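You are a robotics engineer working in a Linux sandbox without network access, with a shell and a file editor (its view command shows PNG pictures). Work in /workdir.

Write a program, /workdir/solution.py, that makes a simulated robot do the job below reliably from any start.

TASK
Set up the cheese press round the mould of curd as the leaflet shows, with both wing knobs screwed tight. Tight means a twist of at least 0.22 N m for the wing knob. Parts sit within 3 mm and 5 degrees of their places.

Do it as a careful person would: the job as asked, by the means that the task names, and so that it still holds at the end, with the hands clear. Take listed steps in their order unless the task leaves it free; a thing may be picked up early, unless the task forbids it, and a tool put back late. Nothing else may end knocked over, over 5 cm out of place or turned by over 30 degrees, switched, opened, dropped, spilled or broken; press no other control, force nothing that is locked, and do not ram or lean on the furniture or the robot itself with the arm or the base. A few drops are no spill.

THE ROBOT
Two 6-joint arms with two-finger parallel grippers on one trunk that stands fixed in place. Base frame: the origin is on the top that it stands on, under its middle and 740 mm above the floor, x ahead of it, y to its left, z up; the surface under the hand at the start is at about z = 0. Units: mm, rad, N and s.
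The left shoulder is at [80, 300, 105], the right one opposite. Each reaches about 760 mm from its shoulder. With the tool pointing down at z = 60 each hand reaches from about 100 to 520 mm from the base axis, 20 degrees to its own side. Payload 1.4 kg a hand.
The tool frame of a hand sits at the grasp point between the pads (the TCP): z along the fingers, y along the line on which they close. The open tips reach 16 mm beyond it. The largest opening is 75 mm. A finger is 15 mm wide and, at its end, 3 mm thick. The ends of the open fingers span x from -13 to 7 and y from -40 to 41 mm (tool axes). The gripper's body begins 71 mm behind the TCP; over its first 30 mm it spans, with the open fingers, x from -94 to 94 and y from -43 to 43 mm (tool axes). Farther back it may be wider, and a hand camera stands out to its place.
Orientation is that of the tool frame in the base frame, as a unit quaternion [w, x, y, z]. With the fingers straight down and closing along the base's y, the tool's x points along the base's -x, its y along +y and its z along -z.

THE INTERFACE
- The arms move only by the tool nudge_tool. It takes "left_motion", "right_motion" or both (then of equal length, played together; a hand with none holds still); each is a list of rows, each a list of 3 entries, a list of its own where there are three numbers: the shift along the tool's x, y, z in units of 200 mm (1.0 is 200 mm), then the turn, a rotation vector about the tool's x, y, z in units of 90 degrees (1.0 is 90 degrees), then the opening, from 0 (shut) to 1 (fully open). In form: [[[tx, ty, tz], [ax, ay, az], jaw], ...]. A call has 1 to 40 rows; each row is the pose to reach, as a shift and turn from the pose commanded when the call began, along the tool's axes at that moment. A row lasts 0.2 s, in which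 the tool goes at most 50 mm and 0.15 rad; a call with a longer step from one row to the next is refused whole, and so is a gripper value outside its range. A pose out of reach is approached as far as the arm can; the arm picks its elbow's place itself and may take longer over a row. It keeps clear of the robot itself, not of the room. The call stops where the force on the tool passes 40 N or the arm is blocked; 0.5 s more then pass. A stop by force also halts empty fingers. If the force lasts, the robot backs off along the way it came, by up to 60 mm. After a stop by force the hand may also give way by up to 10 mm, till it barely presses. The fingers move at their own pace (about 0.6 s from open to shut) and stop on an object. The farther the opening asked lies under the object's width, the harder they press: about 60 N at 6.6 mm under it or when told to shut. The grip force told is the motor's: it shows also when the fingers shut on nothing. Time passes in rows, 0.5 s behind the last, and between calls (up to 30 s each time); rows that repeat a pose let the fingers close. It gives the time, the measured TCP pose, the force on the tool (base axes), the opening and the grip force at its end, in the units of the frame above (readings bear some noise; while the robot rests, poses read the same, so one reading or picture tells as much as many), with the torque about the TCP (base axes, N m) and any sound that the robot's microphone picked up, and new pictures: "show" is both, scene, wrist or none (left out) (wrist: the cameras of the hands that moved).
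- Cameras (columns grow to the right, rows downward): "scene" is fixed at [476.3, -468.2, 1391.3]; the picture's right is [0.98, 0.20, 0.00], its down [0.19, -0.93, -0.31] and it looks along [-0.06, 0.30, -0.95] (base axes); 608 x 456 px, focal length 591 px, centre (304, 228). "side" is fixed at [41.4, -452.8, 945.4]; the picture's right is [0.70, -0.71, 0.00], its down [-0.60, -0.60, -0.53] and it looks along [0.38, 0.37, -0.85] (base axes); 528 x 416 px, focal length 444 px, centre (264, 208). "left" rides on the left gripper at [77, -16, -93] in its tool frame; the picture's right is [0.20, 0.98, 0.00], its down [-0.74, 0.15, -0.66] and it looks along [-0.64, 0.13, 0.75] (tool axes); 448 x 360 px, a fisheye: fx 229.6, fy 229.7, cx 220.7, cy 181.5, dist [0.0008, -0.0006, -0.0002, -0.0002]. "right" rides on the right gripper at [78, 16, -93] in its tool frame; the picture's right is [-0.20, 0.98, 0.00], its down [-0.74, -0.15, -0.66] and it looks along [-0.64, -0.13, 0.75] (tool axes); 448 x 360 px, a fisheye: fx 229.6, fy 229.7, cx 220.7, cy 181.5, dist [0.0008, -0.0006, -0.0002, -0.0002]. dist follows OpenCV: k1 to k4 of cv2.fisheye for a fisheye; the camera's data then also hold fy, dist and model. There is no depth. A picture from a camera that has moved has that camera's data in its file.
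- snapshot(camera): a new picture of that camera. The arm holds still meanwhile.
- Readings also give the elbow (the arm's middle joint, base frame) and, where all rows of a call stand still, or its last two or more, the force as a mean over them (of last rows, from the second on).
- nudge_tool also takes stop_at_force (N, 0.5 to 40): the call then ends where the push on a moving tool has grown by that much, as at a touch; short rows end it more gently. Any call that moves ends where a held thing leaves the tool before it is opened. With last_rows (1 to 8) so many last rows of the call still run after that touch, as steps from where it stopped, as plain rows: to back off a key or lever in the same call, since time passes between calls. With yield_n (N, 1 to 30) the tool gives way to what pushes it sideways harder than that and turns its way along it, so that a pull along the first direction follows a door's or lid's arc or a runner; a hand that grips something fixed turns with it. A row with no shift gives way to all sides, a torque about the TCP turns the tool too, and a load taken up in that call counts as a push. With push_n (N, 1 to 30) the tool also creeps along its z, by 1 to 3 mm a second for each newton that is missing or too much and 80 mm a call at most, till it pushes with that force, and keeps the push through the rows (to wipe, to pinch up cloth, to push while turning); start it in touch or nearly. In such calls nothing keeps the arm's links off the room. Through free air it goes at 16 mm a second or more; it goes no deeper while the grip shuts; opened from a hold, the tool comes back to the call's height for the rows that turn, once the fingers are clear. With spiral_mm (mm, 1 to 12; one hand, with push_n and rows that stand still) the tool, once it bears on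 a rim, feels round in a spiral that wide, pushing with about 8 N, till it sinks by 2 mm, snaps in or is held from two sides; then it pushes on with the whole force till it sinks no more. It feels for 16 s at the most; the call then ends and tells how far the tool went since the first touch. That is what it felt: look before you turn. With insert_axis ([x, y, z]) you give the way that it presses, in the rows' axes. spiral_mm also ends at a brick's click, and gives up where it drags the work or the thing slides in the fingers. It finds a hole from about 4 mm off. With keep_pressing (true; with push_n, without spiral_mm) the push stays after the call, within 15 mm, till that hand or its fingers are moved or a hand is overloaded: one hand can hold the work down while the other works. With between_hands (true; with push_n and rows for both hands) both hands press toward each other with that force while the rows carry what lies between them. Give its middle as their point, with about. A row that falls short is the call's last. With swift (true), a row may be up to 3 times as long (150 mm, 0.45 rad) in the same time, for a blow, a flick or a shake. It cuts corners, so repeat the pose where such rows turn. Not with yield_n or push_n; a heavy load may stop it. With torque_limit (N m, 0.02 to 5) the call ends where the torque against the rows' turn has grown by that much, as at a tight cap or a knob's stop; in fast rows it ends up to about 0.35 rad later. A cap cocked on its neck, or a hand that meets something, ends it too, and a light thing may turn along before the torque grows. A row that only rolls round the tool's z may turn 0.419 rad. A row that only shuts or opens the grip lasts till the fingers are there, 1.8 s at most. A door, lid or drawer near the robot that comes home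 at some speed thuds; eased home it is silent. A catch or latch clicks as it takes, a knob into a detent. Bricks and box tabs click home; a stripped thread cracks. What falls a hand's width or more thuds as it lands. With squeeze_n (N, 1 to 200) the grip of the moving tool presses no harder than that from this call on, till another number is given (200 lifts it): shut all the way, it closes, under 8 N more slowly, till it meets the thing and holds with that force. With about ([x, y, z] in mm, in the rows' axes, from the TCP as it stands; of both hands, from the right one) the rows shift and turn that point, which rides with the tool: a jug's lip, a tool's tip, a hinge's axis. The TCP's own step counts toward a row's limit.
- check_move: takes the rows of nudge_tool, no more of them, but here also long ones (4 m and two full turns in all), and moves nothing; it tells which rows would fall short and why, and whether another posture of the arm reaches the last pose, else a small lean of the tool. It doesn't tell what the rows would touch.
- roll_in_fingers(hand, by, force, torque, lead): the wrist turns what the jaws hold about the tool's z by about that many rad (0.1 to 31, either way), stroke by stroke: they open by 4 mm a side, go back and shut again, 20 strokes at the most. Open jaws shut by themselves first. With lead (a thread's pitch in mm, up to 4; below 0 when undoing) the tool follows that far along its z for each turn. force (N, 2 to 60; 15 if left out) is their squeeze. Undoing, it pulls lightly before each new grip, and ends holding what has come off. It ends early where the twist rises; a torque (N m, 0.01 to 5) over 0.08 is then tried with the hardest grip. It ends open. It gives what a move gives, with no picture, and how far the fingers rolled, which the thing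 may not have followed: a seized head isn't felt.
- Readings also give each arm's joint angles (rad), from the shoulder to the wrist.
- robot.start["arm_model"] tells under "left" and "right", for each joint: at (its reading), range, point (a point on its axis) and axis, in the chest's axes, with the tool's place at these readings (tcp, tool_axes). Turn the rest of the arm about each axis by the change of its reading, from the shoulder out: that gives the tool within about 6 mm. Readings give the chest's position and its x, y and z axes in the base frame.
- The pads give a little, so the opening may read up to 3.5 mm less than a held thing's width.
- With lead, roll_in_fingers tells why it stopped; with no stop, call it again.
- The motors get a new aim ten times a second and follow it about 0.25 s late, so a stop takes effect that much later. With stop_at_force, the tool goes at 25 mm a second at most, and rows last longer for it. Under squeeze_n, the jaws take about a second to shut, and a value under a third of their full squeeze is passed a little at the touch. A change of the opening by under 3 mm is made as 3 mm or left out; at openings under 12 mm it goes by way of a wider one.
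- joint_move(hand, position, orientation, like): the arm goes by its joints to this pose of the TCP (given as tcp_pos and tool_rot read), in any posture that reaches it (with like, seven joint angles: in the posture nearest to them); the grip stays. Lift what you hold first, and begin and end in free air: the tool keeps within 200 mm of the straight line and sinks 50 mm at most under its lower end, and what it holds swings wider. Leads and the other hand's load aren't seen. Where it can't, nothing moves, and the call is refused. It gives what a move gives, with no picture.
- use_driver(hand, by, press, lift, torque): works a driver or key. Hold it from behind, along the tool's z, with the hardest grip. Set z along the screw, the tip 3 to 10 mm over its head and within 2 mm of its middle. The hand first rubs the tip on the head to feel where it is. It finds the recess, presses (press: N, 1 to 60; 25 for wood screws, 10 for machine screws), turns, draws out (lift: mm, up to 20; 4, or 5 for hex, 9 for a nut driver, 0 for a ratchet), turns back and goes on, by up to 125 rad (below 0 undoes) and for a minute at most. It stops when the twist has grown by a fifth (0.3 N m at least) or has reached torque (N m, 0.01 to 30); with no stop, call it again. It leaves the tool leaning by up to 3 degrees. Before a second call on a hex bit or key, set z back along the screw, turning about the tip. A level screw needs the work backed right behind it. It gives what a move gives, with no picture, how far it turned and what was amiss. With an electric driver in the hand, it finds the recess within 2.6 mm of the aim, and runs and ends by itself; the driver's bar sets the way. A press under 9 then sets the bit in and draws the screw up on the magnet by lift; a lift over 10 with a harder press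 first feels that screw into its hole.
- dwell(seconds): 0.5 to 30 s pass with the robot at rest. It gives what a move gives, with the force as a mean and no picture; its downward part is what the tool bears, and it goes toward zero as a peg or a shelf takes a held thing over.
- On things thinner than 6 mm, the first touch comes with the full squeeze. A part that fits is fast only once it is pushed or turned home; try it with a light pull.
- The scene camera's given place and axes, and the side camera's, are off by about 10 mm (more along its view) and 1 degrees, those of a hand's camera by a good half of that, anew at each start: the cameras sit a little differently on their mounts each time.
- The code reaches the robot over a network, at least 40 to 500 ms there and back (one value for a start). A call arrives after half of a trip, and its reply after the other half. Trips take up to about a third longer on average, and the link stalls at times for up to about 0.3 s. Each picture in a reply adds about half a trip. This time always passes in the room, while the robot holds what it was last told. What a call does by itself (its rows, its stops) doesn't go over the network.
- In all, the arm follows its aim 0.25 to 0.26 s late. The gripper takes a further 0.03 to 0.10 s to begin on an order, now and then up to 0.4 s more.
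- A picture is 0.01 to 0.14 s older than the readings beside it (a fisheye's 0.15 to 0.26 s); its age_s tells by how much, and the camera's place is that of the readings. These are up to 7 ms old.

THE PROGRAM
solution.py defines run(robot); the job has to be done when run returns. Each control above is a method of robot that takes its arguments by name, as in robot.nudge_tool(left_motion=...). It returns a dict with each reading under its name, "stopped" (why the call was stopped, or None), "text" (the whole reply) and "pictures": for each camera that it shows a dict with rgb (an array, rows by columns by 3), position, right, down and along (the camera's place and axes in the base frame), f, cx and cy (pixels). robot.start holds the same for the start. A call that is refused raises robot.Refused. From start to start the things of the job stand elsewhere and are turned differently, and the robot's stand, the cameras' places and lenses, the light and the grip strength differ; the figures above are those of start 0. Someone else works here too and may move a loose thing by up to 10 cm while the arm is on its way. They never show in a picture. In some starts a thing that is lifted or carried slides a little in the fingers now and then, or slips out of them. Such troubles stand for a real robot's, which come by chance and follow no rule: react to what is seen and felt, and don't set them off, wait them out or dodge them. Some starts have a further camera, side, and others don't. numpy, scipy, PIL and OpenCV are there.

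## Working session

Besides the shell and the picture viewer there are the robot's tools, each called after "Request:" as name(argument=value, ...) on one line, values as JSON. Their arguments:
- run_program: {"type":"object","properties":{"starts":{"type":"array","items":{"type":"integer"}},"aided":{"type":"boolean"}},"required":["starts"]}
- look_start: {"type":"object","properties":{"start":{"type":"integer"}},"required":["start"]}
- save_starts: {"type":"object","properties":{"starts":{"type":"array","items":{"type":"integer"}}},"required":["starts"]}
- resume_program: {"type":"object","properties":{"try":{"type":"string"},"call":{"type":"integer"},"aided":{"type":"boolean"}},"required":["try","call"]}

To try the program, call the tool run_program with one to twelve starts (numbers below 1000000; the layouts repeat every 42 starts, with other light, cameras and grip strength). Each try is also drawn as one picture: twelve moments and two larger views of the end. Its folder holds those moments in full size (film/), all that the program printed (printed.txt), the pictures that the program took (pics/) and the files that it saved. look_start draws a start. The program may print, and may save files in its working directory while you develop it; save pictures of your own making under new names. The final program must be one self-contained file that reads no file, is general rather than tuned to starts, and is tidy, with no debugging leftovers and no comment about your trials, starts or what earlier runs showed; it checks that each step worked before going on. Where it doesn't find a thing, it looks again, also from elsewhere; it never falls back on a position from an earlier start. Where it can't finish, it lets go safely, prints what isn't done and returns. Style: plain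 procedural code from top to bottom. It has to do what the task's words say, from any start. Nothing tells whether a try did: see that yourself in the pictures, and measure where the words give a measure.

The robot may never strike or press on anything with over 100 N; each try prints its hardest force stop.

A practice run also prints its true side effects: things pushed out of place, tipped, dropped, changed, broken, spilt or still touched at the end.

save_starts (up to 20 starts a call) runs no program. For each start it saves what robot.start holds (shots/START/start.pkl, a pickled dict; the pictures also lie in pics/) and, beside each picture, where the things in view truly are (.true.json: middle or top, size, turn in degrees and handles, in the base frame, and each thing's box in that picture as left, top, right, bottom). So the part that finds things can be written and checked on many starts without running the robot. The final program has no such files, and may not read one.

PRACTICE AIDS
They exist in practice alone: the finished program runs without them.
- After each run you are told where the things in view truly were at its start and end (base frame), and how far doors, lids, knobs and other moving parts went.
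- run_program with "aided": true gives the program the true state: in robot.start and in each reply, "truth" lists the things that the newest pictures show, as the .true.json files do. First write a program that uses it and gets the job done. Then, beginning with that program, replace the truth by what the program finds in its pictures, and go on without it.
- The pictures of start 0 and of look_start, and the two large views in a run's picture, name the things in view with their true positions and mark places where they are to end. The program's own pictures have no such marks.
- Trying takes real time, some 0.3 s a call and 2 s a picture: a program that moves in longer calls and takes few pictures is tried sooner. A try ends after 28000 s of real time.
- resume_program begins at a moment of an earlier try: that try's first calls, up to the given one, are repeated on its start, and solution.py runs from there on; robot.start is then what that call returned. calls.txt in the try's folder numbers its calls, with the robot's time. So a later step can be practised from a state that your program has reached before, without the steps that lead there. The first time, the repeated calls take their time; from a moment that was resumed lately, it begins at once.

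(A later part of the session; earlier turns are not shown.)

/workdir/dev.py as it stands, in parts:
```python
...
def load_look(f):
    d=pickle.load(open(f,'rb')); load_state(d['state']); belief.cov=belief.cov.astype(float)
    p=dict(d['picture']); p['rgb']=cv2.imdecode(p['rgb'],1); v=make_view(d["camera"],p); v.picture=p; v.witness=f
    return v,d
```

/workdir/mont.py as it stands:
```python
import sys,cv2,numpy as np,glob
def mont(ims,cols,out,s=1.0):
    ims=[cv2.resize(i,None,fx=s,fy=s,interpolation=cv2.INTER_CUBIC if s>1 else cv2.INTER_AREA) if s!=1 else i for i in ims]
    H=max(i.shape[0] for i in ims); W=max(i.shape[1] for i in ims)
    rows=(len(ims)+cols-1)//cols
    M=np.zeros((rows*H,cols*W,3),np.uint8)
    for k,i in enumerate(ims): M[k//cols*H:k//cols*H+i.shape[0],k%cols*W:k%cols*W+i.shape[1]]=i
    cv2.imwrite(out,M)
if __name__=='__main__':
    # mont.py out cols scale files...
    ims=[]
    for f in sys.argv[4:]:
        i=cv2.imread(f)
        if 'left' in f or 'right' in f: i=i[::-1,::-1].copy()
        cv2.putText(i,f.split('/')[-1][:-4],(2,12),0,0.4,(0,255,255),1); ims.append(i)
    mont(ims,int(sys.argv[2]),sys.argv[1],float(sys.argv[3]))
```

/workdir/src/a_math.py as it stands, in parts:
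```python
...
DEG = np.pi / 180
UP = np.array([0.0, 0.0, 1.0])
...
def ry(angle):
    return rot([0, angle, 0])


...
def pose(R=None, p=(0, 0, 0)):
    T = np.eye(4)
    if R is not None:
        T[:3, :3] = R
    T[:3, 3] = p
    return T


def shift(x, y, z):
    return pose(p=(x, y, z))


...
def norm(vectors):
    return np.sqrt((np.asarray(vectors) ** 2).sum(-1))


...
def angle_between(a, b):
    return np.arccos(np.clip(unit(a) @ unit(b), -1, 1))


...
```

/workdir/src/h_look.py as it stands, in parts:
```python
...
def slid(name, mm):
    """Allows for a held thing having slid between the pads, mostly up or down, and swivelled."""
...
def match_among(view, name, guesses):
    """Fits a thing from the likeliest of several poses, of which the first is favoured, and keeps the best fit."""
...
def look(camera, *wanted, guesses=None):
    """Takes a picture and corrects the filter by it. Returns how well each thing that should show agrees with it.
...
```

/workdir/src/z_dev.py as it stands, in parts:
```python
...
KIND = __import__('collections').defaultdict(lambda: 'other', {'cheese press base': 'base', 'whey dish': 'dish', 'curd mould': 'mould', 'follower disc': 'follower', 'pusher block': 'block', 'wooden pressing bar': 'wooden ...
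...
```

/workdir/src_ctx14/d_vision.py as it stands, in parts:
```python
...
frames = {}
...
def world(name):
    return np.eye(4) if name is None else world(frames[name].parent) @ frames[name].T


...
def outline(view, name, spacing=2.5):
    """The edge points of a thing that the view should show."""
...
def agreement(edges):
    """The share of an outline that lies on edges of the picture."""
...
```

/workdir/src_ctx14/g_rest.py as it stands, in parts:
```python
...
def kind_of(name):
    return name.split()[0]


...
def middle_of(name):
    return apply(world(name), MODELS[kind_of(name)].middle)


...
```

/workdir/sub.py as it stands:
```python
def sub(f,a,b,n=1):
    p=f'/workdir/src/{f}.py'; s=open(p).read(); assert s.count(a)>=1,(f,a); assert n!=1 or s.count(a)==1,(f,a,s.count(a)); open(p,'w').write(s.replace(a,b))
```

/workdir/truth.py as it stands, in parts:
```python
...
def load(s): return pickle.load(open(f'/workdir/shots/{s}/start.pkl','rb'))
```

```bash
cd /workdir && cat src/d_vision.py
```

```text
# ---------------------------------------------------------------- what is where: frames and their uncertainty

frames = {}
belief = Record(cov=np.zeros((0, 0)))


def new_block(sigmas):
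    """Makes room in the filter for further unknowns and returns their indices."""
    n, k = len(belief.cov), len(sigmas)
    cov = np.zeros((n + k, n + k))
    cov[:n, :n], cov[n:, n:] = belief.cov, np.diag(np.square(sigmas))
    belief.cov = cov
    return np.arange(n, n + k)


def reset_block(block, cov):
    belief.cov[block, :], belief.cov[:, block] = 0, 0
    belief.cov[np.ix_(block, block)] = cov


def spread(T, sideways, height, lean, yaw):
    """Covariance, in the axes of the pose T, of errors along and about the room's axes."""
    R = np.kron(np.eye(2), T[:3, :3])
    return R.T @ np.diag(np.square([sideways, sideways, height, lean, lean, yaw]) + 1e-12) @ R


def world(name):
    return np.eye(4) if name is None else world(frames[name].parent) @ frames[name].T


def put(name, T, sigmas, parent=None, kind=None):
    """Declares a frame to be at the pose T in the room, fixed to a parent, with these errors (see spread)."""
    if name not in frames:
        frames[name] = Record(block=new_block(np.zeros(6)), arm=None, witnesses=set())
    frame = frames[name]
    frame.kind, frame.parent, frame.T = kind, parent, inv(world(parent)) @ T
    reset_block(frame.block, spread(T, *sigmas))


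def loosen(name, *sigmas):
    block = frames[name].block
    belief.cov[np.ix_(block, block)] += spread(world(name), *sigmas)


def chain(name):
    return [] if name is None else [name] + chain(frames[name].parent)


def nudge_frames(step):
    for name, frame in frames.items():
        if frame.arm is not None:
            frame.arm.errors = frame.arm.errors + step[frame.block]
            locate_hand(name)
        elif len(frame.block) and step[frame.block].any():
            frame.T = frame.T @ pose(rot(step[frame.block[3:]]), step[frame.block[:3]])


def remember():
    return belief.cov.copy(), {name: (f.T, f.arm and f.arm.errors) for name, f in frames.items()}


def restore(memory):
    belief.cov = memory[0].copy()
    for name, (T, errors) in memory[1].items():
        frames[name].T = T
        if errors is not None:
            frames[name].arm.errors = errors


# ---------------------------------------------------------------- pictures and model edges

SPILL, SPILL_DOUBT = 0.3, 0.3


def make_view(camera, picture):
    """A picture with its colour gradients: one channel of brightness, two of hue."""
    rgb = cv2.GaussianBlur(picture["rgb"].astype(np.float32), (0, 0), 0.7)
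    level = rgb.mean(2, keepdims=True) + 20
    grey = cv2.GaussianBlur(level, (0, 0), 4.0)[..., None]
    hue = cv2.GaussianBlur((rgb + 20) / level, (0, 0), 2.0)
    gradients = []
    for dx, dy in ((1, 0), (0, 1)):
        g = cv2.Scharr(rgb, cv2.CV_32F, dx, dy, scale=1 / 32) / grey
        light = g.mean(2, keepdims=True)
        tint = g - light * hue
        gradients.append(np.dstack([light, 1.3 * (tint[..., 0] - tint[..., 2]), 2.0 * tint[..., 1]]))
    gx, gy = gradients
    tensor = np.dstack([(gx * gx).sum(2), (gx * gy).sum(2), (gy * gy).sum(2)])
    return Record(camera=camera, rgb=rgb, tensor=tensor, maps=None, plan=None, fisheye=picture.get("model") == "fisheye",
                  f=picture["f"], centre=np.array([picture["cx"], picture["cy"]]) - 0.5, size=np.array(rgb.shape[1::-1]))


def project(view, points):
    """Pixels of points given in the camera's axes."""
    if view.fisheye:
        off = np.maximum(np.hypot(points[..., 0], points[..., 1]), 1e-9)
        return view.centre + points[..., :2] * (view.f * np.arctan2(off, points[..., 2]) / off)[..., None]
    return view.centre + points[..., :2] * (view.f / np.maximum(points[..., 2], 1e-3))[..., None]


def in_picture(view, pixels, border=3):
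    inside = ((pixels > border) & (pixels < view.size - 1 - border)).all(-1)
    return inside & (norm(pixels - view.centre) < 236 - border) if view.fisheye else inside


def hidden(eye, points, skip=(), hands=SIDE):
    """Which points of the room are hidden from the eye by the things and the arms."""
    covered = np.zeros(len(points), bool)
    ray, length = unit(points - eye), norm(points - eye)
    for name, frame in frames.items():
        if frame.kind is None or name in skip:
            continue
        shape, back = MODELS[frame.kind], inv(world(name))
        centre = apply(inv(back), shape.middle) - eye
        near = np.flatnonzero(~covered & (norm(centre - ray * np.clip(ray @ centre, 0, length)[:, None]) < shape.radius))
        for solid in shape.solids if len(near) else ():
            covered[near] |= length_inside(solid, apply(back, eye), apply(back, points[near])) > 0.6
    return covered | hidden_by_links(eye, ray, length, hands)


def model_edges(kind, eye, focal, spacing):
    """Edge points, directions and weights of a model seen from an eye in its own axes, about `spacing` pixels apart."""
    shape = MODELS[kind]
    per_sample = EDGE_STEP * focal / max(norm(shape.middle - eye) - 0.4 * shape.radius, 40)
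    edges = shape.edges[::max(1, int(round(spacing / per_sample)))]
    centre, direction, radius = edges[:, :3], edges[:, 3:6], edges[:, 6:7]
    to_eye = eye - centre
    to_eye -= direction * (to_eye * direction).sum(1, keepdims=True)
    sine = np.minimum(np.abs(radius) / np.maximum(norm(to_eye), 1e-6)[:, None], 1)
    points = centre + radius * np.sqrt(1 - sine ** 2) * np.cross(direction, unit(to_eye)) + np.abs(radius) * sine * unit(to_eye)
    return points, direction, edges[:, 7]


def outline(view, name, spacing=2.5):
    """The edge points of a thing that the view should show."""
    T, camera = world(name), world(view.camera)
    points, directions, weights = model_edges(frames[name].kind, apply(inv(T), camera[:3, 3]), view.f, spacing)
    local = apply(inv(camera) @ T, points)
    keep = in_picture(view, project(view, local))
    keep[keep] = ~hidden(camera[:3, 3], apply(T, points[keep]))
    return Record(view=view, name=name, points=points[keep], directions=directions[keep], weights=weights[keep])


def linearise(edges):
    """Pixels and normals of an outline, and how its pixels move with each unknown of the filter."""
    view, T = edges.view, world(edges.name)
    back = inv(world(view.camera))
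    points = apply(T, edges.points)
    local = apply(back, points)
    pixels = project(view, local)
    slope = np.stack([(project(view, local + 0.01 * axis) - pixels) / 0.01 for axis in back[:3, :3].T], -1)
    tangent = np.einsum("nij,nj->ni", slope, edges.directions @ T[:3, :3].T)
    normals = unit(tangent)[:, ::-1] * [1, -1]
    jacobian = np.zeros((len(points), 2, len(belief.cov)))
    carriers, viewers = chain(edges.name), chain(view.camera)
    for name in set(carriers) ^ set(viewers):
        frame, F = frames[name], world(name)
        if len(frame.block):
            along = slope @ F[:3, :3]
            twist = np.concatenate([along, np.cross(apply(inv(F), points)[:, None], along)], -1)
            jacobian[:, :, frame.block] = (1 if name in carriers else -1) * (twist if frame.arm is None else twist @ frame.arm.gain)
    facing = np.minimum(1, 1.5 * norm(tangent) / norm(slope.reshape(-1, 6)) * np.sqrt(2))
    return pixels, normals, jacobian, edges.weights * facing


def edge_strength(tensor, nx, ny):
    """Contrast across the normal (nx, ny), lessened where the picture's edge runs another way."""
    across = np.maximum(tensor[..., 0] * nx * nx + 2 * tensor[..., 1] * nx * ny + tensor[..., 2] * ny * ny, 0)
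    return np.sqrt(across) * (across / (tensor[..., 0] + tensor[..., 2] + 1e-5)) ** 2


def trust(strength):
    return strength ** 2 / (strength ** 2 + 0.06 ** 2)


def nearest_edges(view, pixels, normals, reach):
    """For each pixel the offset along its normal to the likeliest edge of the picture, and the trust in that edge."""
    offsets = np.arange(-np.ceil(2.5 * reach) - 1, np.ceil(2.5 * reach) + 1.1, 0.5)
    at = (pixels[:, None] + offsets[:, None] * normals[:, None]).astype(np.float32)
    s = edge_strength(cv2.remap(view.tensor, at[..., 0], at[..., 1], cv2.INTER_CUBIC), normals[:, :1], normals[:, 1:])
    before, mid, after = s[:, :-4], s[:, 2:-2], s[:, 4:]
    peak = (mid >= s[:, 1:-3]) & (mid > s[:, 3:-1])
    where = offsets[2:-2] + np.clip(0.5 * (before - after) / np.minimum(before - 2 * mid + after, -1e-9), -0.5, 0.5)
    best = (peak * trust(mid) * mid ** 0.5 * np.exp(-0.5 * (where / reach) ** 2)).argmax(1)
    rows = np.arange(len(pixels))
    return where[rows, best], (peak * trust(mid))[rows, best]


def glare(view, pixels, normals):
    """The contrast across edges, from -1 to 1. Light spills over an edge, which is seen shifted toward its dark side."""
    at = (pixels[:, None] + normals[:, None] * [[-2], [2]]).astype(np.float32)
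    behind, ahead = cv2.remap(view.rgb, at[..., 0], at[..., 1], cv2.INTER_LINEAR).mean(2).T + 10
    return (behind - ahead) / (behind + ahead)


def agreement(edges):
    """The share of an outline that lies on edges of the picture."""
    if len(edges.points) < 6:
        return 0.0
    pixels, normals, _, weights = linearise(edges)
    offset, found = nearest_edges(edges.view, pixels, normals, 1.0)
    return float(weights @ (found * np.exp(-0.5 * (offset / 0.9) ** 2)) / weights.sum())


def refine(outlines, start=None, reaches=(2.5, 2.0, 1.5, 1.0, 0.8, 0.8)):
    """One iterated Kalman update, which pulls the outlines onto the edges of their pictures."""
    outlines = [edges for edges in outlines if len(edges.points) >= 6]
    if not outlines:
        return
    n = len(belief.cov)
    total = np.zeros(n) if start is None else start.copy()
    nudge_frames(total)
    for reach in reaches:
        information, pull = np.zeros((n, n)), np.zeros(n)
        for edges in outlines:
            pixels, normals, jacobian, weights = linearise(edges)
            offset, found = nearest_edges(edges.view, pixels, normals, reach)
            spill = glare(edges.view, pixels + offset[:, None] * normals, normals)
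            offset = offset - SPILL * spill
            used = np.flatnonzero(jacobian.any((0, 1)))
            rows = np.einsum("ni,nij->nj", normals, jacobian[:, :, used])
            weights = weights * found / (1 + (offset / reach) ** 2) ** 2
            weights *= 1 / (0.6 ** 2 * (1 + weights.sum() / 60))
            weighted = rows.T * weights - np.outer(rows.T @ (weights * spill), weights * spill) / (weights @ spill ** 2 + SPILL_DOUBT ** -2)
            edges.spill = SPILL + (weights * spill) @ offset / (weights @ spill ** 2 + SPILL_DOUBT ** -2), (weights @ spill ** 2) ** -0.5  #D
            information[np.ix_(used, used)] += weighted @ rows
            pull[used] += weighted @ (offset + rows @ total[used])
        cov = np.linalg.solve(np.eye(n) + belief.cov @ information, belief.cov)
        step = cov @ pull - total
        nudge_frames(step)
        total += step
    belief.cov = (cov + cov.T) / 2


def edge_maps(view):
    """Trust in an edge near each pixel, for eight directions, less what any place thereabouts would score."""
    if view.maps is None:
        maps = []
        for a in np.arange(8) * np.pi / 8:
            m = cv2.GaussianBlur(cv2.dilate(trust(edge_strength(view.tensor, np.cos(a), np.sin(a))).astype(np.float32), np.ones((2, 2))), (0, 0), 1.0)
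            maps.append(m - 0.7 * cv2.blur(m, (25, 25)))
        view.maps = np.pad(np.array(maps), ((0, 0), (1, 1), (1, 1)))
    return view.maps


def map_values(view, pixels, normals):
    direction = np.round(np.arctan2(normals[..., 1], normals[..., 0]) * 8 / np.pi).astype(int) % 8
    x, y = (np.clip(pixels[..., k] + 2, 0, view.size[k] + 1).astype(int) for k in (0, 1))
    return edge_maps(view)[direction, y, x]


def map_scores(view, pixels, normals, weights):
    """Mean edge score of outlines given as pixels of shape (..., n, 2)."""
    return map_values(view, pixels, normals) @ weights / weights.sum()


def first_guesses(outlines, count=4):
    """Steps of the filter that bring the outlines of one view near its edges, from a search along the main uncertainties."""
    view = outlines[0].view
    pixels, normals, jacobian, weights = (np.concatenate(part) for part in zip(*map(linearise, outlines)))
    used = np.flatnonzero(jacobian.any((0, 1)))
    if not len(used):
        return [None]
    pick = np.unique(np.linspace(0, len(pixels) - 1, 160).astype(int))
    pixels, normals, jacobian, weights = pixels[pick], normals[pick], jacobian[pick][:, :, used], weights[pick]
    values, vectors = np.linalg.eigh(belief.cov[np.ix_(used, used)])
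    root = vectors * np.sqrt(np.maximum(values, 0))
    across = np.einsum("ni,nij->nj", normals, jacobian) @ root
    sizes, modes = np.linalg.svd(across / np.sqrt(len(pixels)), full_matrices=False)[1:]
    if sizes[0] < 0.8:
        return [None]
    sizes, modes = sizes[:6], modes[:6][sizes[:6] > 0.3]
    sizes = sizes[:len(modes)]
    motion = np.moveaxis(jacobian @ (root @ modes.T), -1, 0).reshape(len(modes), -1).astype(np.float32)

    def rate(z):
        moved = pixels.astype(np.float32) + (z.astype(np.float32) @ motion).reshape(len(z), -1, 2)
        return map_scores(view, moved, normals, weights) - 0.004 * (z ** 2).sum(1)

    step = 1.3
    while np.prod(2 * np.floor(3 * sizes[:3] / step) + 1) > 30000:
        step *= 1.1
    axes = [np.arange(-int(3 * s / step), int(3 * s / step) + 1) * step / s if k < 3 else [0.0] for k, s in enumerate(sizes)]
    grid = np.stack(np.meshgrid(*axes, indexing="ij"), -1).reshape(-1, len(sizes))
    scores = np.concatenate([rate(part) for part in np.array_split(grid, len(grid) // 3000 + 1)])
    found, random = [], np.random.default_rng(0)
    for _ in range(3 * count):
        z = grid[scores.argmax()]
        scores[norm((grid - z) * sizes) < 2.2 * step] = -9
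        for scale in (2.0, 1.5, 1.0, 0.7, 0.5):
            trials = z + np.vstack([0 * z, random.normal(size=(100, len(z))) * np.minimum(scale / sizes, 0.5 * scale)])
            rates = rate(trials)
            z = trials[rates.argmax()]
        found.append((rates.max(), z))
    found.sort(key=lambda item: -item[0])
    gain = belief.cov[:, used] @ (vectors / np.sqrt(np.maximum(values, 1e-14)) * (values > 1e-14)) @ modes.T
    kept = []
    for score, z in found:
        if score > 0.7 * found[0][0] - 0.02 and all(norm((z - other) * sizes) > 1.5 for other in kept):
            kept.append(z)
    return [gain @ z for z in kept[:count]]


def match(view, names, least=0.0):
    """Fits these things to a view and returns how well they agree with it; a fit worse than `least` is undone."""
    before, best = remember(), (least, None)
    outlines = [edges for edges in (outline(view, name) for name in names) if len(edges.points) >= 6]
    if not outlines:
        return 0.0
    for guess in first_guesses(outlines):
        if guess is not None:
            nudge_frames(guess)
            outlines = [outline(view, edges.name) for edges in outlines]
            restore(before)
        refine(outlines, guess)
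        score = np.average([agreement(edges) for edges in outlines], weights=[np.sqrt(len(e.points) + 1e-9) for e in outlines])
        if score > best[0]:
            best = score, remember()
        restore(before)
    if best[1] is None:
        return 0.0
    restore(best[1])
    return best[0]
```

```bash
cd /workdir && cat > t80.py <<'E'
from dev import *
run=sys.argv[1]; name=sys.argv[3]
for i in map(int,sys.argv[2].split(',')):
  for drops in ((0,),(0,5,10,15)):
    f=glob.glob(f'runs/{run}/dbg/{i:03d}_*.pkl')[0]; v,d=load_look(f); hand=frames[name].parent
    slid(name,3)
    t=time.time()
    swivels=[pose(ry(a*DEG),(0,0,10))@shift(0,0,-10) for a in sorted(range(-42,43,7),key=abs)]
    G=np.concatenate([shift(0,0,-dz)@world(hand)@swivels@frames[name].T for dz in drops])
    a0=agreement(outline(v,name)); m0=middle_of(name)
    match_among(v,name,G)
    ts=[t for t in d['truth'] if KIND[t['name']]==kind_of(name)]; ts.sort(key=lambda t:norm(np.array(t['centre'])-middle_of(name)))
    print(i,drops,round(a0,2),'->',round(agreement(outline(v,name)),2),m0.round(1),middle_of(name).round(1),ts[0]['centre'],ts[0]['tilt'],round(angle_between(world(name)[:3,2],UP)/DEG),round(time.time()-t,2))
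E
./py t80.py 058_start131 72,73,74,75,77,81,86 'spring 1'; cat src/c_models.py | cut -c1-260
```

```text
72 (0,) 0.25 -> 0.75 [413.2 185.8 259.2] [413.3 186.  245.9] [391.0, 186.0, 247.0] 0 1 0.42
72 (0, 5, 10, 15) 0.25 -> 0.75 [413.2 185.8 259.2] [413.3 186.  245.9] [391.0, 186.0, 247.0] 0 1 0.36
73 (0,) 0.41 -> 0.64 [412.4 185.8 259.4] [413.5 185.8 246.1] [391.0, 186.0, 247.0] 1 11 0.42
73 (0, 5, 10, 15) 0.41 -> 0.71 [412.4 185.8 259.4] [411.5 185.9 247. ] [391.0, 186.0, 247.0] 1 8 0.37
74 (0,) 0.43 -> 0.59 [413.1 187.6 262.3] [413.3 188.2 274.6] [396.0, 187.0, 248.0] 20 7 0.4
74 (0, 5, 10, 15) 0.43 -> 0.65 [413.1 187.6 262.3] [415.7 186.9 246.4] [396.0, 187.0, 248.0] 20 22 0.41
75 (0,) 0.49 -> 0.56 [414.3 187.5 262.4] [413.2 187.3 264.1] [396.0, 188.0, 248.0] 20 19 0.36
75 (0, 5, 10, 15) 0.49 -> 0.64 [414.3 187.5 262.4] [415.2 186.9 246.9] [396.0, 188.0, 248.0] 20 12 0.43
77 (0,) 0.4 -> 0.57 [413.9 187.3 259.8] [413.9 187.6 272.3] [396.0, 187.0, 245.0] 20 7 0.41
77 (0, 5, 10, 15) 0.4 -> 0.67 [413.9 187.3 259.8] [415.8 186.7 243.9] [396.0, 187.0, 245.0] 20 22 0.35
81 (0,) 0.3 -> 0.48 [415.6 184.5 251.2] [415.6 184.2 255. ] [398.0, 185.0, 237.0] 27 3 0.41
81 (0, 5, 10, 15) 0.3 -> 0.72 [415.6 184.5 251.2] [418.  183.8 235.1] [398.0, 185.0, 237.0] 27 28 0.4
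86 (0,) 0.52 -> 0.52 [414.5 185.1 254.4] [414.5 185.2 254.5] [398.0, 185.0, 236.0] 28 4 0.44
86 (0, 5, 10, 15) 0.52 -> 0.52 [414.5 185.1 254.4] [414.5 185.2 254.5] [398.0, 185.0, 236.0] 28 4 0.54


# ---------------------------------------------------------------- the parts and the hand
# Each part's frame lies in the middle of its foot, as it stands in the press.

ROD_X, ROD_TOP, PLATE_TOP, RING_TOP = 95.0, 222.4, 30.0, 37.1
DISH_FLOOR, CURD_TOP, FOLLOWER_BOSS = 4.0, 45.0, 36.0
FINGER = np.array([  # z, then the front and back x, then the inner and outer y
    (16, 5.1, -5.4, 0.15, 2.55), (13, 5.0, -8.3, 0.1, 3.15), (0, 5.0, -20, 0.3, 5.2), (-20, 5.2, -38, 1.5, 10.65),
    (-38, 5.15, -55.2, 2.65, 18.5), (-52, 4.7, -91, 3.6, 24.7), (-62, 4, -91, 4.6, 25.1)])
WING = [(6.4, 0.5), (6.4, 23.2), (23.5, 23.2), (23.5, 9.9), (6.8, 0.5)]


def finger(side):
    rings = [[(x, side * y, z) for x in (front, back) for y in (inner, outer)] for z, front, back, inner, outer in FINGER]
    ridges = [line(a, b) for k in range(5) for a, b in list(zip(rings[k], rings[k + 1]))[:4 if k < 4 else 2]]
    end = [line(rings[0][i], rings[0][j]) for i, j in ((0, 1), (1, 3), (3, 2), (2, 0))]
    return model(drawn(*ridges, *end), *[hull(sum(rings[i:j + 1], []), 0) for i, j in ((0, 2), (2, 3), (3, 4), (4, 6))])


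def rod(x):
    return [tube(3.8, PLATE_TOP, ROD_TOP - 1.8, x=x, weights=(0, 1, 0)), tube(3.8, ROD_TOP - 1.8, ROD_TOP, x=x, top=2.6, weights=(0, 1, 1)),
            tube(7, PLATE_TOP, 36.3, x=x, weights=(0.5, 0.5, 0.5))]


def pegs(x):
    return [tube(7.5, 9.7, 20, x=x, y=-28), tube(3.5, 20, 26, x=x, y=-28), tube(3.5, 9.7, 26, x=x, y=28.2)]


def bar(half_width, height, holes):
    """A bar, whose ends and holes count for more than its long edges."""
    shape = model(box((-115, 115), (-half_width, half_width), (0, height)), drawn(*[circle(r, z, x) for x, r in holes for z in (0, height)]))
    shape.edges[:, 7] = np.where(np.abs(shape.edges[:, 3]) > 0.9999, 0.6, 1.8)
    return shape


SPOUT = model(box((-9.7, 9.7), (-76.2, -59), (16.5, 17.7)), *[box((9.7 * s, 10.5 * s), (-76.2, -59), (16.5, 20.1)) for s in (-1, 1)])
MODELS = dict(
    base=model(box((-125, 125), (-75, 75), (6.5, PLATE_TOP), 0.6), hoop(63.9, 34.1, 4.4), *rod(-ROD_X), *rod(ROD_X)),
    dish=model(tube(58.7, 0, 19.8, 55.5, top=60), tube(57.7, 0, DISH_FLOOR, weights=(0, 0, 0)), hoop(48.4, 6.1, 5.7, 0.5), (SPOUT.solids, [])),
    mould=model(tube(45.4, 0, 72, 41.7), tube(41.7, 0, CURD_TOP, weights=(0, 0, 0.3))),
    follower=model(tube(41.7, 0, 7.5), tube(21.3, 7.5, FOLLOWER_BOSS), tube(6, FOLLOWER_BOSS, 45, weights=(0.5, 0.5, 0.5))),
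    block=model(tube(28, 0, 25.6, 7.5)),
    wooden_bar=bar(16, 18.2, [(-ROD_X, 4.8), (ROD_X, 4.8)]),
    metal_bar=bar(14.5, 9.5, [(-ROD_X, 4.7), (0, 5.3), (ROD_X, 4.7)]),
    spring=model(tube(10.5, 0, 38.1, 4.6)),
    washer=model(tube(12.7, 0, 4.8, 5.4)),
    pin=model(tube(5.1, 0, 69), tube(8.7, 69, 85)),
    knob=model(tube(9.2, 0, 13.4, 4.6), *[hull([(s * x, y, z) for x, z in WING for y in (-3.9, 3.9)]) for s in (-1, 1)]),
    board=model(box((-100, 100), (-55, 55), (0, 9.7)), tube(11.8, 9.7, 35, 5.5, 75, 28.2), *pegs(-75), *pegs(-25)),
    rest=model(*[box((x - 6.5, x + 6.5), (-54, 54), (0, 13.5)) for x in (-54, 54)], box((-54, 54), (-8, 8), (0, 5))),
    leaflet=model(hull([(x, y, z) for x in (-210, 210) for y, z in ((-96, 0), (96, 0), (39, 265))])),
    finger_a=finger(1),
    finger_b=finger(-1),
    palm=model(box((-96, 4), (-44, 44), (-82, -62.5), 0), tube(28, -190, -82, x=-44, weights=(0, 0, 0))),
)
HEIGHT = {kind: shape.corners[:, 2].max() for kind, shape in MODELS.items()}
```

```bash
cd /workdir && cat > e.py <<'E'
from sub import sub
sub('h_look', '''    """Looks how a part sits in the fingers, where it may have slid by some mm; one that isn't seen well may have swivelled far."""''',
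 '''    """Looks how a part sits in the fingers, where it may have slid by some mm; one that isn't seen well may have slid or
    swivelled far."""''')
sub('h_look', '''    if look(hand, name).get(name, 1) < 0.45:
        slid(name, 3)''','''    if look(hand, name).get(name, 1) < 0.5:
        slid(name, 3)''')
sub('h_look', '''        look(hand, name, guesses=world(hand) @ swivels @ frames[name].T)
''','''        look(hand, name, guesses=np.concatenate([shift(0, 0, -down) @ world(hand) @ swivels @ frames[name].T for down in (0, 5, 10, 15)]))
''')
E
./py e.py; cat src/k_knobs.py; grep -h "look .* {'\(follower\|block\|mould\|dish\|pin\|washer\|wooden\|metal\)" runs/058_*/log.txt | wc -l
```

```text
# ---------------------------------------------------------------- turning a knob
# The hand can't point down a rod, so it grips the knob at a slant, by the wing tips and by the hub in turn, and swings round it.

PITCH = 1.25
KNOB_OPENING = 66
KNOB_SEAT = 213.0
TIGHT = 0.5


def see_wings(hand, name):
    """Looks which way a knob's wings stand."""
    loosen(name, 0, 0, 0, 6 * DEG)
    if look(hand, name, guesses=world(name) @ turns(36)[:18])[name] < SEEN:
        raise Setback(f"the {name} isn't seen on its rod")


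def arc_pose(name, arc, yaw):
    return pose(rz(yaw), world(name)[:3, 3]) @ arc.grip


def knob_arcs(place, ignore, extra=(), coarse=1):
    """The ranges of heading through which a hand can swing round a knob at that place, for each slant of the hand."""
    arcs, step = [], 4 * DEG
    slants = list(itertools.product(range(45, 91, 5), (0, -10, 10)))[::coarse]
    grips = np.array([grasp((0, 0, 17), 9, tilt, 0, roll=roll).T for tilt, roll in slants])
    for hand in SIDE:
        yaws = heading(place - arm_foot(hand)) + step * np.arange(-17, 18)
        qs = joints_for(hand, np.array([pose(rz(yaw), place) for yaw in yaws]) @ grips[:, None])
        good = (joint_room(qs) > 0.08) & (np.abs(qs[..., 4] - np.pi / 2) < 1.36)
        if good.any():
            good[good] = clearance(hand, qs[good], wary_balls(hand, KNOB_OPENING), ignore, extra, False, 5) > 2.5
        for grip, (tilt, roll), row in zip(grips, slants, good):
            ends = np.flatnonzero(np.diff(np.r_[0, row, 0])).reshape(-1, 2)
            arcs += [Record(hand=hand, grip=grip, low=yaws[i], high=yaws[j - 1], cost=(0.8 * abs(roll) + 0.1 * abs(tilt - 58)) * DEG)
                     for i, j in ends if j - i > 5]
    return arcs


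def best_stroke(wings, arcs, last=None, careful=False):
    """The longest stroke for wings at this heading: its length, its arc and the heading at which it begins. The tips hold
    when they stand somewhat askew to the hand, and fingers that shut on the hub turn the wings in line. A careful stroke
    is shorter and begins in line with the wings."""
    best, stroke = -np.inf, (0.0, None, None)
    for arc, (offset, least, most, gain) in itertools.product(arcs, ((0, -8, 42, 0.5), (90, -22, 22, -0.8))):
        middle = (arc.low + arc.high) / 2 + 15 * DEG
        ideal = middle + wrap(wings + offset * DEG - middle, np.pi)
        yaw = np.clip(ideal, arc.low + 12 * DEG, arc.high)
        change = 0 if last is None or last is arc else 22 * DEG if arc.hand == last.hand else 50 * DEG
        length = min(yaw - arc.low, (60 if careful else 100) * DEG)
        score = length - arc.cost - change + min(gain * (ideal - yaw), ideal - yaw) - careful * (3 if offset else 0.7) * abs(ideal - yaw)
        if least * DEG <= ideal - yaw <= most * DEG and score > best:
            best, stroke = score, (length, arc, yaw)
    return stroke


def swing(hand, place, start, angle, step, end=None, force=(0, 0, 0), **options):
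    """Swings the tool from the pose `start` round the upright through a place, and returns how far it has turned."""
    end = start if end is None else about(place, -angle) @ end
    qs = joints_for(hand, np.array([about(place, t * angle) @ blend(start, end, t) for t in eased(max(abs(angle), 2.5 * step), step)]))
    if joint_room(qs).min() < -0.02:
        raise Setback(f"the {hand} arm can't reach that far")
    drive(hand, qs, np.array([give(hand, q, force, apply(inv(start), place)) for q in qs]), learn=False, **options)
    return turned_from(start, hand)


def turned_from(start, hand):
    return rotvec(world(hand)[:3, :3] @ start[:3, :3].T)[2]


def knob_turned(name, angle):
    """Notes that a knob has been turned by that angle, and has moved along its thread."""
    frames[name].T = frames[name].T @ pose(rz(angle), (0, 0, PITCH * angle / (2 * np.pi)))
    loosen(name, 0.05, 0.12, 0, 5 * DEG)
    shaken("base", 0.8)


def room_to_swing(hand, name, place, angle):
    """How much of this swing round a place the hand can make from where it is."""
    angles = np.linspace(0, angle, 11)[1:]
    qs = joints_for(hand, np.array([about(place, a) @ world(hand) for a in angles]))
    good = joint_room(qs) > 0.02
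    good[good] = clearance(hand, qs[good], wary_balls(hand, arms[hand].gap + 10), [name]) > 2
    return angle * good.cumprod().mean()


def withstands_pull(hand, point):
    arm, start = arms[hand], world(hand)
    qs = straight(hand, start, shift(0, 0, 6) @ start, 2)
    try:
        drive(hand, [arm.q], learn=False)
        drive(hand, qs, np.linspace(0, 1, len(qs))[:, None] * give(hand, arm.q, 2.5 * UP, point), learn=False)
    except Setback:
        check_hold(hand)
    note("rose", round((world(hand) - start)[2, 3], 1), link.reply[hand + "_contact_force"])  #D
    return (world(hand) - start)[2, 3] < 10


def catch_thread(hand, name, tool, holes, seat):
    """Sets the held knob on its rod, wobbles it, as the thread takes only when it stands true, and turns it with a light
    push. Tells whether it then withstands a light pull."""
    for radii, wobble in (((1.8,), 2.2 * DEG), ((2.5, 4.5), 4 * DEG)):
        feel_in(hand, name, tool, holes, seat, radii)
        place = apply(world(hand), holes[0])
        upright = shift(*-apply(tool(0), holes[0])) @ tool(0)
        path = np.array([pose(rot([lean.real, lean.imag, 0]), place - UP) @ upright for lean in circling(wobble)])
        drive(hand, joints_for(hand, path), give(hand, arms[hand].q, -2 * UP, holes[0]), learn=False)
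        swing(hand, place, world(hand), min(room_to_swing(hand, name, place, -40 * DEG), -8 * DEG), 4 * DEG, force=-2 * UP)
        if withstands_pull(hand, holes[0]):
            return True
    return False


def start_thread(hand, name, seat):
    lower_into(hand, name, seat, catch_thread)
    let_go(hand, 62, "base")
    take_as_seated(name, seat, 0.5)
    shaken("base", 1.5)
    see_wings(hand, name)
    note("placed", name, (inv(world("base")) @ world(name))[:3, 3])  #D


def swing_to(name, arc, yaw):
    """Swings the open fingers round the knob to a heading on an arc."""
    now, end = world(arc.hand), arc_pose(name, arc, yaw)
    swing(arc.hand, world(name)[:3, 3], now, rotvec(end[:3, :3] @ now[:3, :3].T)[2], 8 * DEG, end)


def beside_knob(name, arc):
    return stand_off(arc.hand, arc_pose(name, arc, (arc.low + arc.high) / 2), [(28, 14), (22, 8), (10, 22), (28, 0), (0, 24), (12, 4)])


def leave_knob(name, arc):
    swing_to(name, arc, (arc.low + arc.high) / 2)
    glide(arc.hand, beside_knob(name, arc), 14)


def reach_knob(name, arc, yaw, last):
    """Brings the open fingers round the knob, at this heading."""
    if last is not arc:
        if last:
            leave_knob(name, last)
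        park(OTHER[arc.hand])
        travel(arc.hand, beside_knob(name, arc), KNOB_OPENING)
        see_wings(arc.hand, name)
        glide(arc.hand, arc_pose(name, arc, (arc.low + arc.high) / 2), 8)
    swing_to(name, arc, yaw)


def grip_knob(name, arc, yaw):
    """Shuts the fingers on the knob, and tells whether they have it by its tips or by its hub."""
    hand, arm = arc.hand, arms[arc.hand]
    settle(hand, arc_pose(name, arc, yaw), 1.2, tries=2)
    set_jaws(hand, 0)
    note("grip", hand, round(arm.gap, 1), "len", round((yaw - arc.low) / DEG), "tilt", round(np.degrees(np.arccos(-arc.grip[2, 2]))), "roll", round(arc.grip[2, 1] / DEG), "askew", round(wrap(heading(world(name)[:3, 0]) - yaw, np.pi / 2) / DEG), "gap", round(world(name)[2, 3] - world(name.replace("knob", "washer"))[2, 3] - HEIGHT["washer"], 1), knob_truth())  #D
    if arm.gap < 24:
        knob_turned(name, wrap(yaw - heading(world(name)[:3, 0]), np.pi))
    return 42 < arm.gap < 52 or 3 < arm.gap < 24


def twist_on(hand, place):
    """The torque with which what the hand grips withstands a clockwise turn round the upright through a place."""
    lever = (world(hand)[:3, 3] - place) / 1000
    return link.reply[hand + "_torque"][2] + np.cross(lever, link.reply[hand + "_contact_force"])[2]


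def homeward(name):
    """A light force toward where a knob's rod stood at first, which keeps the base from creeping off stroke by stroke."""
    off = (apply(link.base_home, frames[name].T[:3, 3]) - world(name)[:3, 3]) * [1, 1, 0]
    return unit(off) * np.clip(0.5 * (norm(off) - 3), 0, 4)


def stroke(name, arc, angle, careful):
    """Swings the gripped knob clockwise: a small step first, or small steps all the way, feeling the twist after each.
    Returns the angle turned and the twist, which counts as half of tight where the twist has stopped a long swing."""
    hand, start, place, twist = arc.hand, world(arc.hand), world(name)[:3, 3], 0.0
    try:
        for turn in np.arange(3 * DEG, angle if careful else 4 * DEG, 3 * DEG):
            drive(hand, [joints_for(hand, about(place, -turn) @ start)] * 2, learn=False)
            twist = twist_on(hand, place)
            if twist > 0.25: note("   step", round(turn / DEG), round(-turned_from(start, hand) / DEG, 1), round(twist, 2))  #D
            if twist > TIGHT:
                break
        if not careful and twist < TIGHT:
            now = turned_from(start, hand)
            swing(hand, place, about(place, now) @ start, -angle - now, 6 * DEG, force=homeward(name), torque_limit=0.3)
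            twist = twist_on(hand, place)
    except Setback as why:
        note("stop", why)  #D
        twist = 0.6 * TIGHT * ("torque" in str(why))
        arc.cost += 3 * DEG
    turned = -turned_from(start, hand)
    note("turned", round(turned / DEG), round(twist, 2), "home", homeward(name)[:2].round(1), link.reply[hand + "_torque"], link.reply[hand + "_contact_force"])  #D
    knob_turned(name, -turned)
    return turned, twist


def ease_off(hand):
    """Takes the strain off the arm and opens its fingers."""
    try:
        drive(hand, [arms[hand].q] * 3, jaws=[0] + [KNOB_OPENING / 75] * 2, learn=False)
    except Setback:
        set_jaws(hand, KNOB_OPENING)


def washer_gap(name):
    return world(name)[2, 3] - world(name.replace("knob", "washer"))[2, 3] - HEIGHT["washer"]


def screw_down(name, till_tight):
    """Turns a knob down its rod till it touches its washer, or on till it is tight."""
    if link.base_home is None:
        link.base_home = world("base")
    arcs, last, total, twist = knob_arcs(world(name)[:3, 3], [name]), None, 0.0, 0.0
    for _ in range(160):
        if twist > TIGHT or (not till_tight and (washer_gap(name) < 0.6 or total > 6.2 * 2 * np.pi)):
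            break
        wings, careful = heading(world(name)[:3, 0]), washer_gap(name) < 0.6 or twist > 0.55 * TIGHT
        length, arc, yaw = best_stroke(wings, arcs, last, careful)
        if arc is None:
            raise Setback(f"no hand gets at the wings of the {name}")
        reach_knob(name, arc, yaw, last)
        last = arc
        see_wings(arc.hand, name)
        if abs(wrap(heading(world(name)[:3, 0]) - wings, np.pi)) > 14 * DEG:
            continue
        if grip_knob(name, arc, yaw):
            turned, twist = stroke(name, arc, length, careful)
            total += turned
        ease_off(arc.hand)
    note("total", round(total / DEG))  #D
    if last:
        leave_knob(name, last)
    if twist < TIGHT if till_tight else washer_gap(name) > 2:
        raise Setback(f"the {name} doesn't come tight")


# ---------------------------------------------------------------- drawing the base within reach
# Where a knob would stand too far off to be turned, the base is drawn nearer and turned a little, by its rods.

ROD_GRASPS = np.array([grasp((0, 0, z), 9, tilt, 8).T for z in (75, 95, 115) for tilt in (68, 74, 82, 90)])


def shortest_stroke(base):
    """The shortest stroke that a knob would get, whichever way its wings stood, with the base at that pose."""
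    lengths = []
    for x in (-ROD_X, ROD_X):
        press = [("base", base), ("metal_bar", base @ shift(0, 0, 198)), ("wooden_bar", base @ shift(0, 0, 141))]
        press += [("knob", base @ shift(-x, 0, KNOB_SEAT + 3) @ turn) for turn in turns(4)[:2]]
        arcs = knob_arcs(apply(base, np.array([x, 0, KNOB_SEAT + 3])), set(things()) - {"leaflet"}, press, 2)
        lengths += [best_stroke(wings, arcs)[0] for wings in np.arange(0, 90, 5) * DEG]
    return min(lengths)


def dragged(base, rod, place):
    """The pose of the base after one rod has been dragged to a place and the other has trailed after it."""
    along = unit(place - rod_feet(base)[1 - rod]) * (2 * rod - 1)
    return pose(rz(heading(along)), place - along * ROD_X * (2 * rod - 1))


def room_round(bases):
    """The least distance of the base's plate, at these poses, from the things on the top."""
    rim = MODELS["base"].edges[::4, :3]
    rim = np.vstack([apply(base, rim[rim[:, 2] < 32]) for base in bases])
    return min(solid_distance(solid, apply(inv(world(name)), rim)).min() for name in set(things()) - {"base"} for solid in MODELS[frames[name].kind].solids)


def handier_base():
    """A pose near to the base's own from which both knobs can be turned, or None if it stands well as it is."""
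    base = world("base")
    best, goal, near = shortest_stroke(base) / DEG + 6, None, norm(rod_feet(base)).argmin()
    if best > 28:
        return None
    for way, bearing, turn in [(0, 0, -18), (0, 0, 22), *itertools.product((24, 37), range(110, 251, 28), (-18, -9, 0, 11, 22))]:
        T = shift(*rz(bearing * DEG)[:, 0] * way) @ base @ pose(rz(turn * DEG))
        between = dragged(base, near, rod_feet(T)[near])
        room = room_round([blend(base, between, 0.5), between, T]) - min(0, room_round([base]) - 12)
        bonus = 0.4 * min(room - 25, 0) + 0.1 * (way - 37) * (bearing > 0) - 0.05 * abs(turn)
        if room > 6 and 40 + bonus > best:
            best, goal = max((best, goal), (min(shortest_stroke(T) / DEG, 40) + bonus, T), key=lambda item: item[0])
    return goal


def drag_rod(rod, place):
    """Grips a rod low down and drags it to a place."""
    foot, end = rod_feet(world("base"))[rod], dragged(world("base"), rod, place)
    tools = (shift(*foot) @ turns(36)[:, None] @ ROD_GRASPS).reshape(-1, 1, 4, 4) @ [shift(0, 0, -back) for back in (0, 25, 55)]
    widths = np.full(len(tools), 14.0)
    costs = np.array([strain(hand, tools, widths, 0) + strain(hand, shift(*place - foot) @ tools, widths, 0, ["base"], [("base", end)])
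                      + tools[:, 0, 2, 3] / 40 for hand in SIDE])
    if not np.isfinite(costs.min()):
        raise Setback("no hand gets at the rod")
    side, choice = divmod(costs.argmin(), len(tools))
    hand, grip = list(SIDE)[side], inv(world("base")) @ tools[choice, 0]
    note("drag", hand, round(costs.min(), 1), place - foot, "z", round(grip[2, 3]), "tilt", round(np.degrees(np.arccos(-grip[2, 2]))))  #D
    park(OTHER[hand])
    travel(hand, world("base") @ grip @ shift(0, 0, -55), 45)
    for back in (22, 0):
        sight(hand, "base")
        glide(hand, world("base") @ grip @ shift(0, 0, -back), 10, jaws=32 / 75)
    settle(hand, world("base") @ grip, 1.5, tries=2)
    set_jaws(hand, 0)
    start, foot = world(hand), rod_feet(world("base"))[rod]
    goal, way = shift(*place - foot) @ start, unit(place - foot)
    note("  gap", arms[hand].gap)  #D
    for pull in (3.0, 4.5, 6.0, 7.5, 9.0) if 3 < arms[hand].gap < 10 else ():
        qs = straight(hand, world(hand), goal, 5)
        drive(hand, qs, np.array([give(hand, q, min(pull, 1.5 * k + pull - 1.5) * way, np.zeros(3)) for k, q in enumerate(qs)]), learn=False)
        note("  pull", pull, (world(hand) - goal)[:3, 3], link.reply[hand + "_contact_force"])  #D
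        if (goal - world(hand))[:3, 3] @ way < 3:
            break
    foot = (apply(world(hand) @ inv(start), foot + UP * grip[2, 3])) * [1, 1, 0]
    rest_at("base", dragged(world("base"), rod, foot), 4)
    let_go(hand, 45)
    look(hand, "base", guesses=np.array([about(foot, a) for a in np.array([0, -4, 4, -8, 8, -12, 12, -17, 17]) * DEG]) @ world("base"))
    sight(hand, "base")
    dev_truth("base")  #D


def draw_base_near(goal):
    note("goal", goal[:3, 3], round(heading(goal[:3, 0]) / DEG)); dev_truth("base")  #D
    near = norm(rod_feet(goal)).argmin()
    for rod in (near, 1 - near, near):
        if norm(rod_feet(goal) - rod_feet(world("base")))[rod] > 7:
            drag_rod(rod, rod_feet(goal)[rod])
1227
```

```bash
cd /workdir && cat > t81.py <<'E'
from dev import *
import collections
stat=collections.defaultdict(list)
for f in sorted(glob.glob('runs/058_*/dbg/*_left.pkl')+glob.glob('runs/058_*/dbg/*_right.pkl')):
    d=pickle.load(open(f,'rb')); hand=d['camera'].split()[0]; name=d['state']['arms'][hand].held
    if not name or name not in d['found']: continue
    stat[name.split()[0]].append(d['found'][name])
    if d['found'][name]>=0.5: continue
    res=[]
    for drops in ((0,),(0,5,10,15)):
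        v,d=load_look(f); m0=middle_of(name); slid(name,3)
        swivels=[pose(ry(a*DEG),(0,0,10))@shift(0,0,-10) for a in sorted(range(-42,43,7),key=abs)]
        G=np.concatenate([shift(0,0,-dz)@world(hand)@swivels@frames[name].T for dz in drops])
        match_among(v,name,G); res.append((agreement(outline(v,name)),middle_of(name)-m0))
    ts=[t for t in d['truth'] if KIND[t['name']]==kind_of(name)]; ts.sort(key=lambda t:norm(np.array(t['centre'])-middle_of(name)))
    if norm(res[0][1]-res[1][1])>2 or norm(res[1][1])>4: print(f[5:],name,round(d['found'][name],2),[(round(a,2),m.round(0).tolist()) for a,m in res],'true dz',round(ts[0]['centre'][2]-m0[2]+world('base')[2,3]) if ts else None,flush=True)
for k,a in stat.items(): a=np.array(a); print(k,len(a),np.percentile(a,[1,5,25,50]).round(2),(a<0.5).sum(),(a<0.45).sum())
E
timeout 560 ./py t81.py
```

```text
058_start102/dbg/228_right.pkl knob 2 0.4 [(0.56, [-1.0, -0.0, -0.0]), (0.58, [1.0, 0.0, -2.0])] true dz -6
058_start102/dbg/229_right.pkl knob 2 0.41 [(0.52, [-0.0, -1.0, -1.0]), (0.56, [1.0, 1.0, -3.0])] true dz -5
058_start121/dbg/151_right.pkl metal_bar 0.49 [(0.52, [-0.0, -0.0, 0.0]), (0.6, [1.0, -2.0, -16.0])] true dz -1
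058_start121/dbg/154_right.pkl metal_bar 0.5 [(0.49, [0.0, 0.0, 0.0]), (0.6, [1.0, -1.0, -15.0])] true dz -1
058_start121/dbg/156_right.pkl metal_bar 0.47 [(0.46, [0.0, -0.0, 1.0]), (0.62, [2.0, -1.0, -12.0])] true dz -1
058_start121/dbg/213_left.pkl knob 2 0.31 [(0.39, [0.0, -2.0, -3.0]), (0.47, [-0.0, -4.0, -5.0])] true dz 2
058_start121/dbg/214_left.pkl knob 2 0.32 [(0.45, [0.0, -3.0, -3.0]), (0.48, [-0.0, -4.0, -5.0])] true dz 3
058_start121/dbg/238_left.pkl knob 2 0.41 [(0.47, [-1.0, -1.0, -2.0]), (0.49, [-1.0, -1.0, -4.0])] true dz 2
058_start123/dbg/171_left.pkl washer 2 0.5 [(0.69, [0.0, -0.0, 5.0]), (0.95, [2.0, -1.0, -9.0])] true dz 5
058_start125/dbg/129_right.pkl metal_bar 0.44 [(0.61, [-47.0, 12.0, 3.0]), (0.61, [-47.0, 12.0, 3.0])] true dz 1
058_start125/dbg/130_right.pkl metal_bar 0.45 [(0.63, [-47.0, 11.0, 3.0]), (0.63, [-47.0, 11.0, 3.0])] true dz 1
058_start125/dbg/132_right.pkl metal_bar 0.46 [(0.63, [-47.0, 10.0, 4.0]), (0.63, [-47.0, 10.0, 4.0])] true dz -2
058_start125/dbg/134_right.pkl metal_bar 0.46 [(0.61, [-47.0, 11.0, 4.0]), (0.61, [-47.0, 11.0, 4.0])] true dz -2
058_start129/dbg/126_left.pkl washer 1 0.49 [(0.58, [-0.0, -0.0, -11.0]), (0.58, [-0.0, -0.0, -11.0])] true dz -1
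058_start131/dbg/072_left.pkl spring 1 0.25 [(0.75, [0.0, 0.0, -13.0]), (0.75, [0.0, 0.0, -13.0])] true dz -14
058_start131/dbg/073_left.pkl spring 1 0.41 [(0.64, [1.0, -0.0, -13.0]), (0.71, [-1.0, 0.0, -12.0])] true dz -15
058_start131/dbg/074_left.pkl spring 1 0.43 [(0.59, [0.0, 1.0, 12.0]), (0.65, [3.0, -1.0, -16.0])] true dz -16
058_start131/dbg/075_left.pkl spring 1 0.49 [(0.56, [-1.0, -0.0, 2.0]), (0.64, [1.0, -1.0, -16.0])] true dz -17
058_start131/dbg/077_left.pkl spring 1 0.4 [(0.57, [-0.0, 0.0, 12.0]), (0.67, [2.0, -1.0, -16.0])] true dz -17
058_start131/dbg/079_left.pkl spring 1 0.38 [(0.59, [0.0, 0.0, 12.0]), (0.68, [2.0, -1.0, -16.0])] true dz -17
058_start131/dbg/081_left.pkl spring 1 0.3 [(0.48, [-0.0, -0.0, 4.0]), (0.72, [2.0, -1.0, -16.0])] true dz -16
058_start131/dbg/083_left.pkl spring 1 0.29 [(0.5, [-0.0, -0.0, 4.0]), (0.71, [2.0, -1.0, -16.0])] true dz -16
058_start131/dbg/085_left.pkl spring 1 0.43 [(0.63, [2.0, -1.0, -13.0]), (0.59, [-0.0, -0.0, -14.0])] true dz -15
058_start131/dbg/092_left.pkl spring 1 0.45 [(0.53, [-2.0, 0.0, 3.0]), (0.47, [0.0, 0.0, 6.0])] true dz -20
058_start131/dbg/094_left.pkl spring 1 0.37 [(0.68, [-0.0, 0.0, 14.0]), (0.68, [-0.0, 0.0, 14.0])] true dz -20
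058_start131/dbg/118_left.pkl spring 1 0.41 [(0.58, [-3.0, 0.0, 8.0]), (0.58, [-3.0, 0.0, 8.0])] true dz -47
058_start131/dbg/235_right.pkl knob 2 0.32 [(0.51, [0.0, -0.0, -2.0]), (0.54, [1.0, 1.0, -4.0])] true dz -5
058_start131/dbg/236_right.pkl knob 2 0.34 [(0.53, [0.0, -0.0, -2.0]), (0.54, [1.0, 1.0, -4.0])] true dz -5
058_start135/dbg/120_right.pkl metal_bar 0.48 [(0.57, [-10.0, 2.0, 0.0]), (0.57, [-10.0, 2.0, 0.0])] true dz -2
058_start174/dbg/197_left.pkl pin 0.36 [(0.42, [-5.0, 1.0, -0.0]), (0.42, [-5.0, 1.0, -0.0])] true dz 0
058_start86/dbg/107_right.pkl metal_bar 0.5 [(0.55, [0.0, -0.0, -0.0]), (0.63, [0.0, -2.0, -23.0])] true dz -2
058_start86/dbg/123_left.pkl washer 2 0.4 [(0.58, [1.0, -0.0, -5.0]), (0.58, [1.0, -0.0, -5.0])] true dz -6
058_start86/dbg/124_left.pkl washer 2 0.41 [(0.57, [1.0, -0.0, -5.0]), (0.57, [1.0, -0.0, -5.0])] true dz -5
058_start86/dbg/328_right.pkl knob 2 0.45 [(0.43, [0.0, -0.0, -4.0]), (0.43, [0.0, -0.0, -4.0])] true dz 1
058_start90/dbg/372_left.pkl pin 0.38 [(0.37, [-5.0, 1.0, -1.0]), (0.37, [-5.0, 1.0, -1.0])] true dz 1
dish 99 [0.46 0.57 0.62 0.65] 2 0
mould 69 [0.53 0.56 0.65 0.69] 0 0
follower 70 [0.42 0.5  0.58 0.62] 4 2
block 86 [0.55 0.59 0.67 0.71] 0 0
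wooden_bar 101 [0.58 0.61 0.68 0.72] 0 0
spring 153 [0.3  0.41 0.61 0.65] 14 12
metal_bar 70 [0.45 0.46 0.55 0.61] 9 1
washer 112 [0.42 0.53 0.61 0.66] 5 2
knob 164 [0.32 0.33 0.44 0.52] 71 42
pin 93 [0.27 0.36 0.49 0.57] 24 18
```

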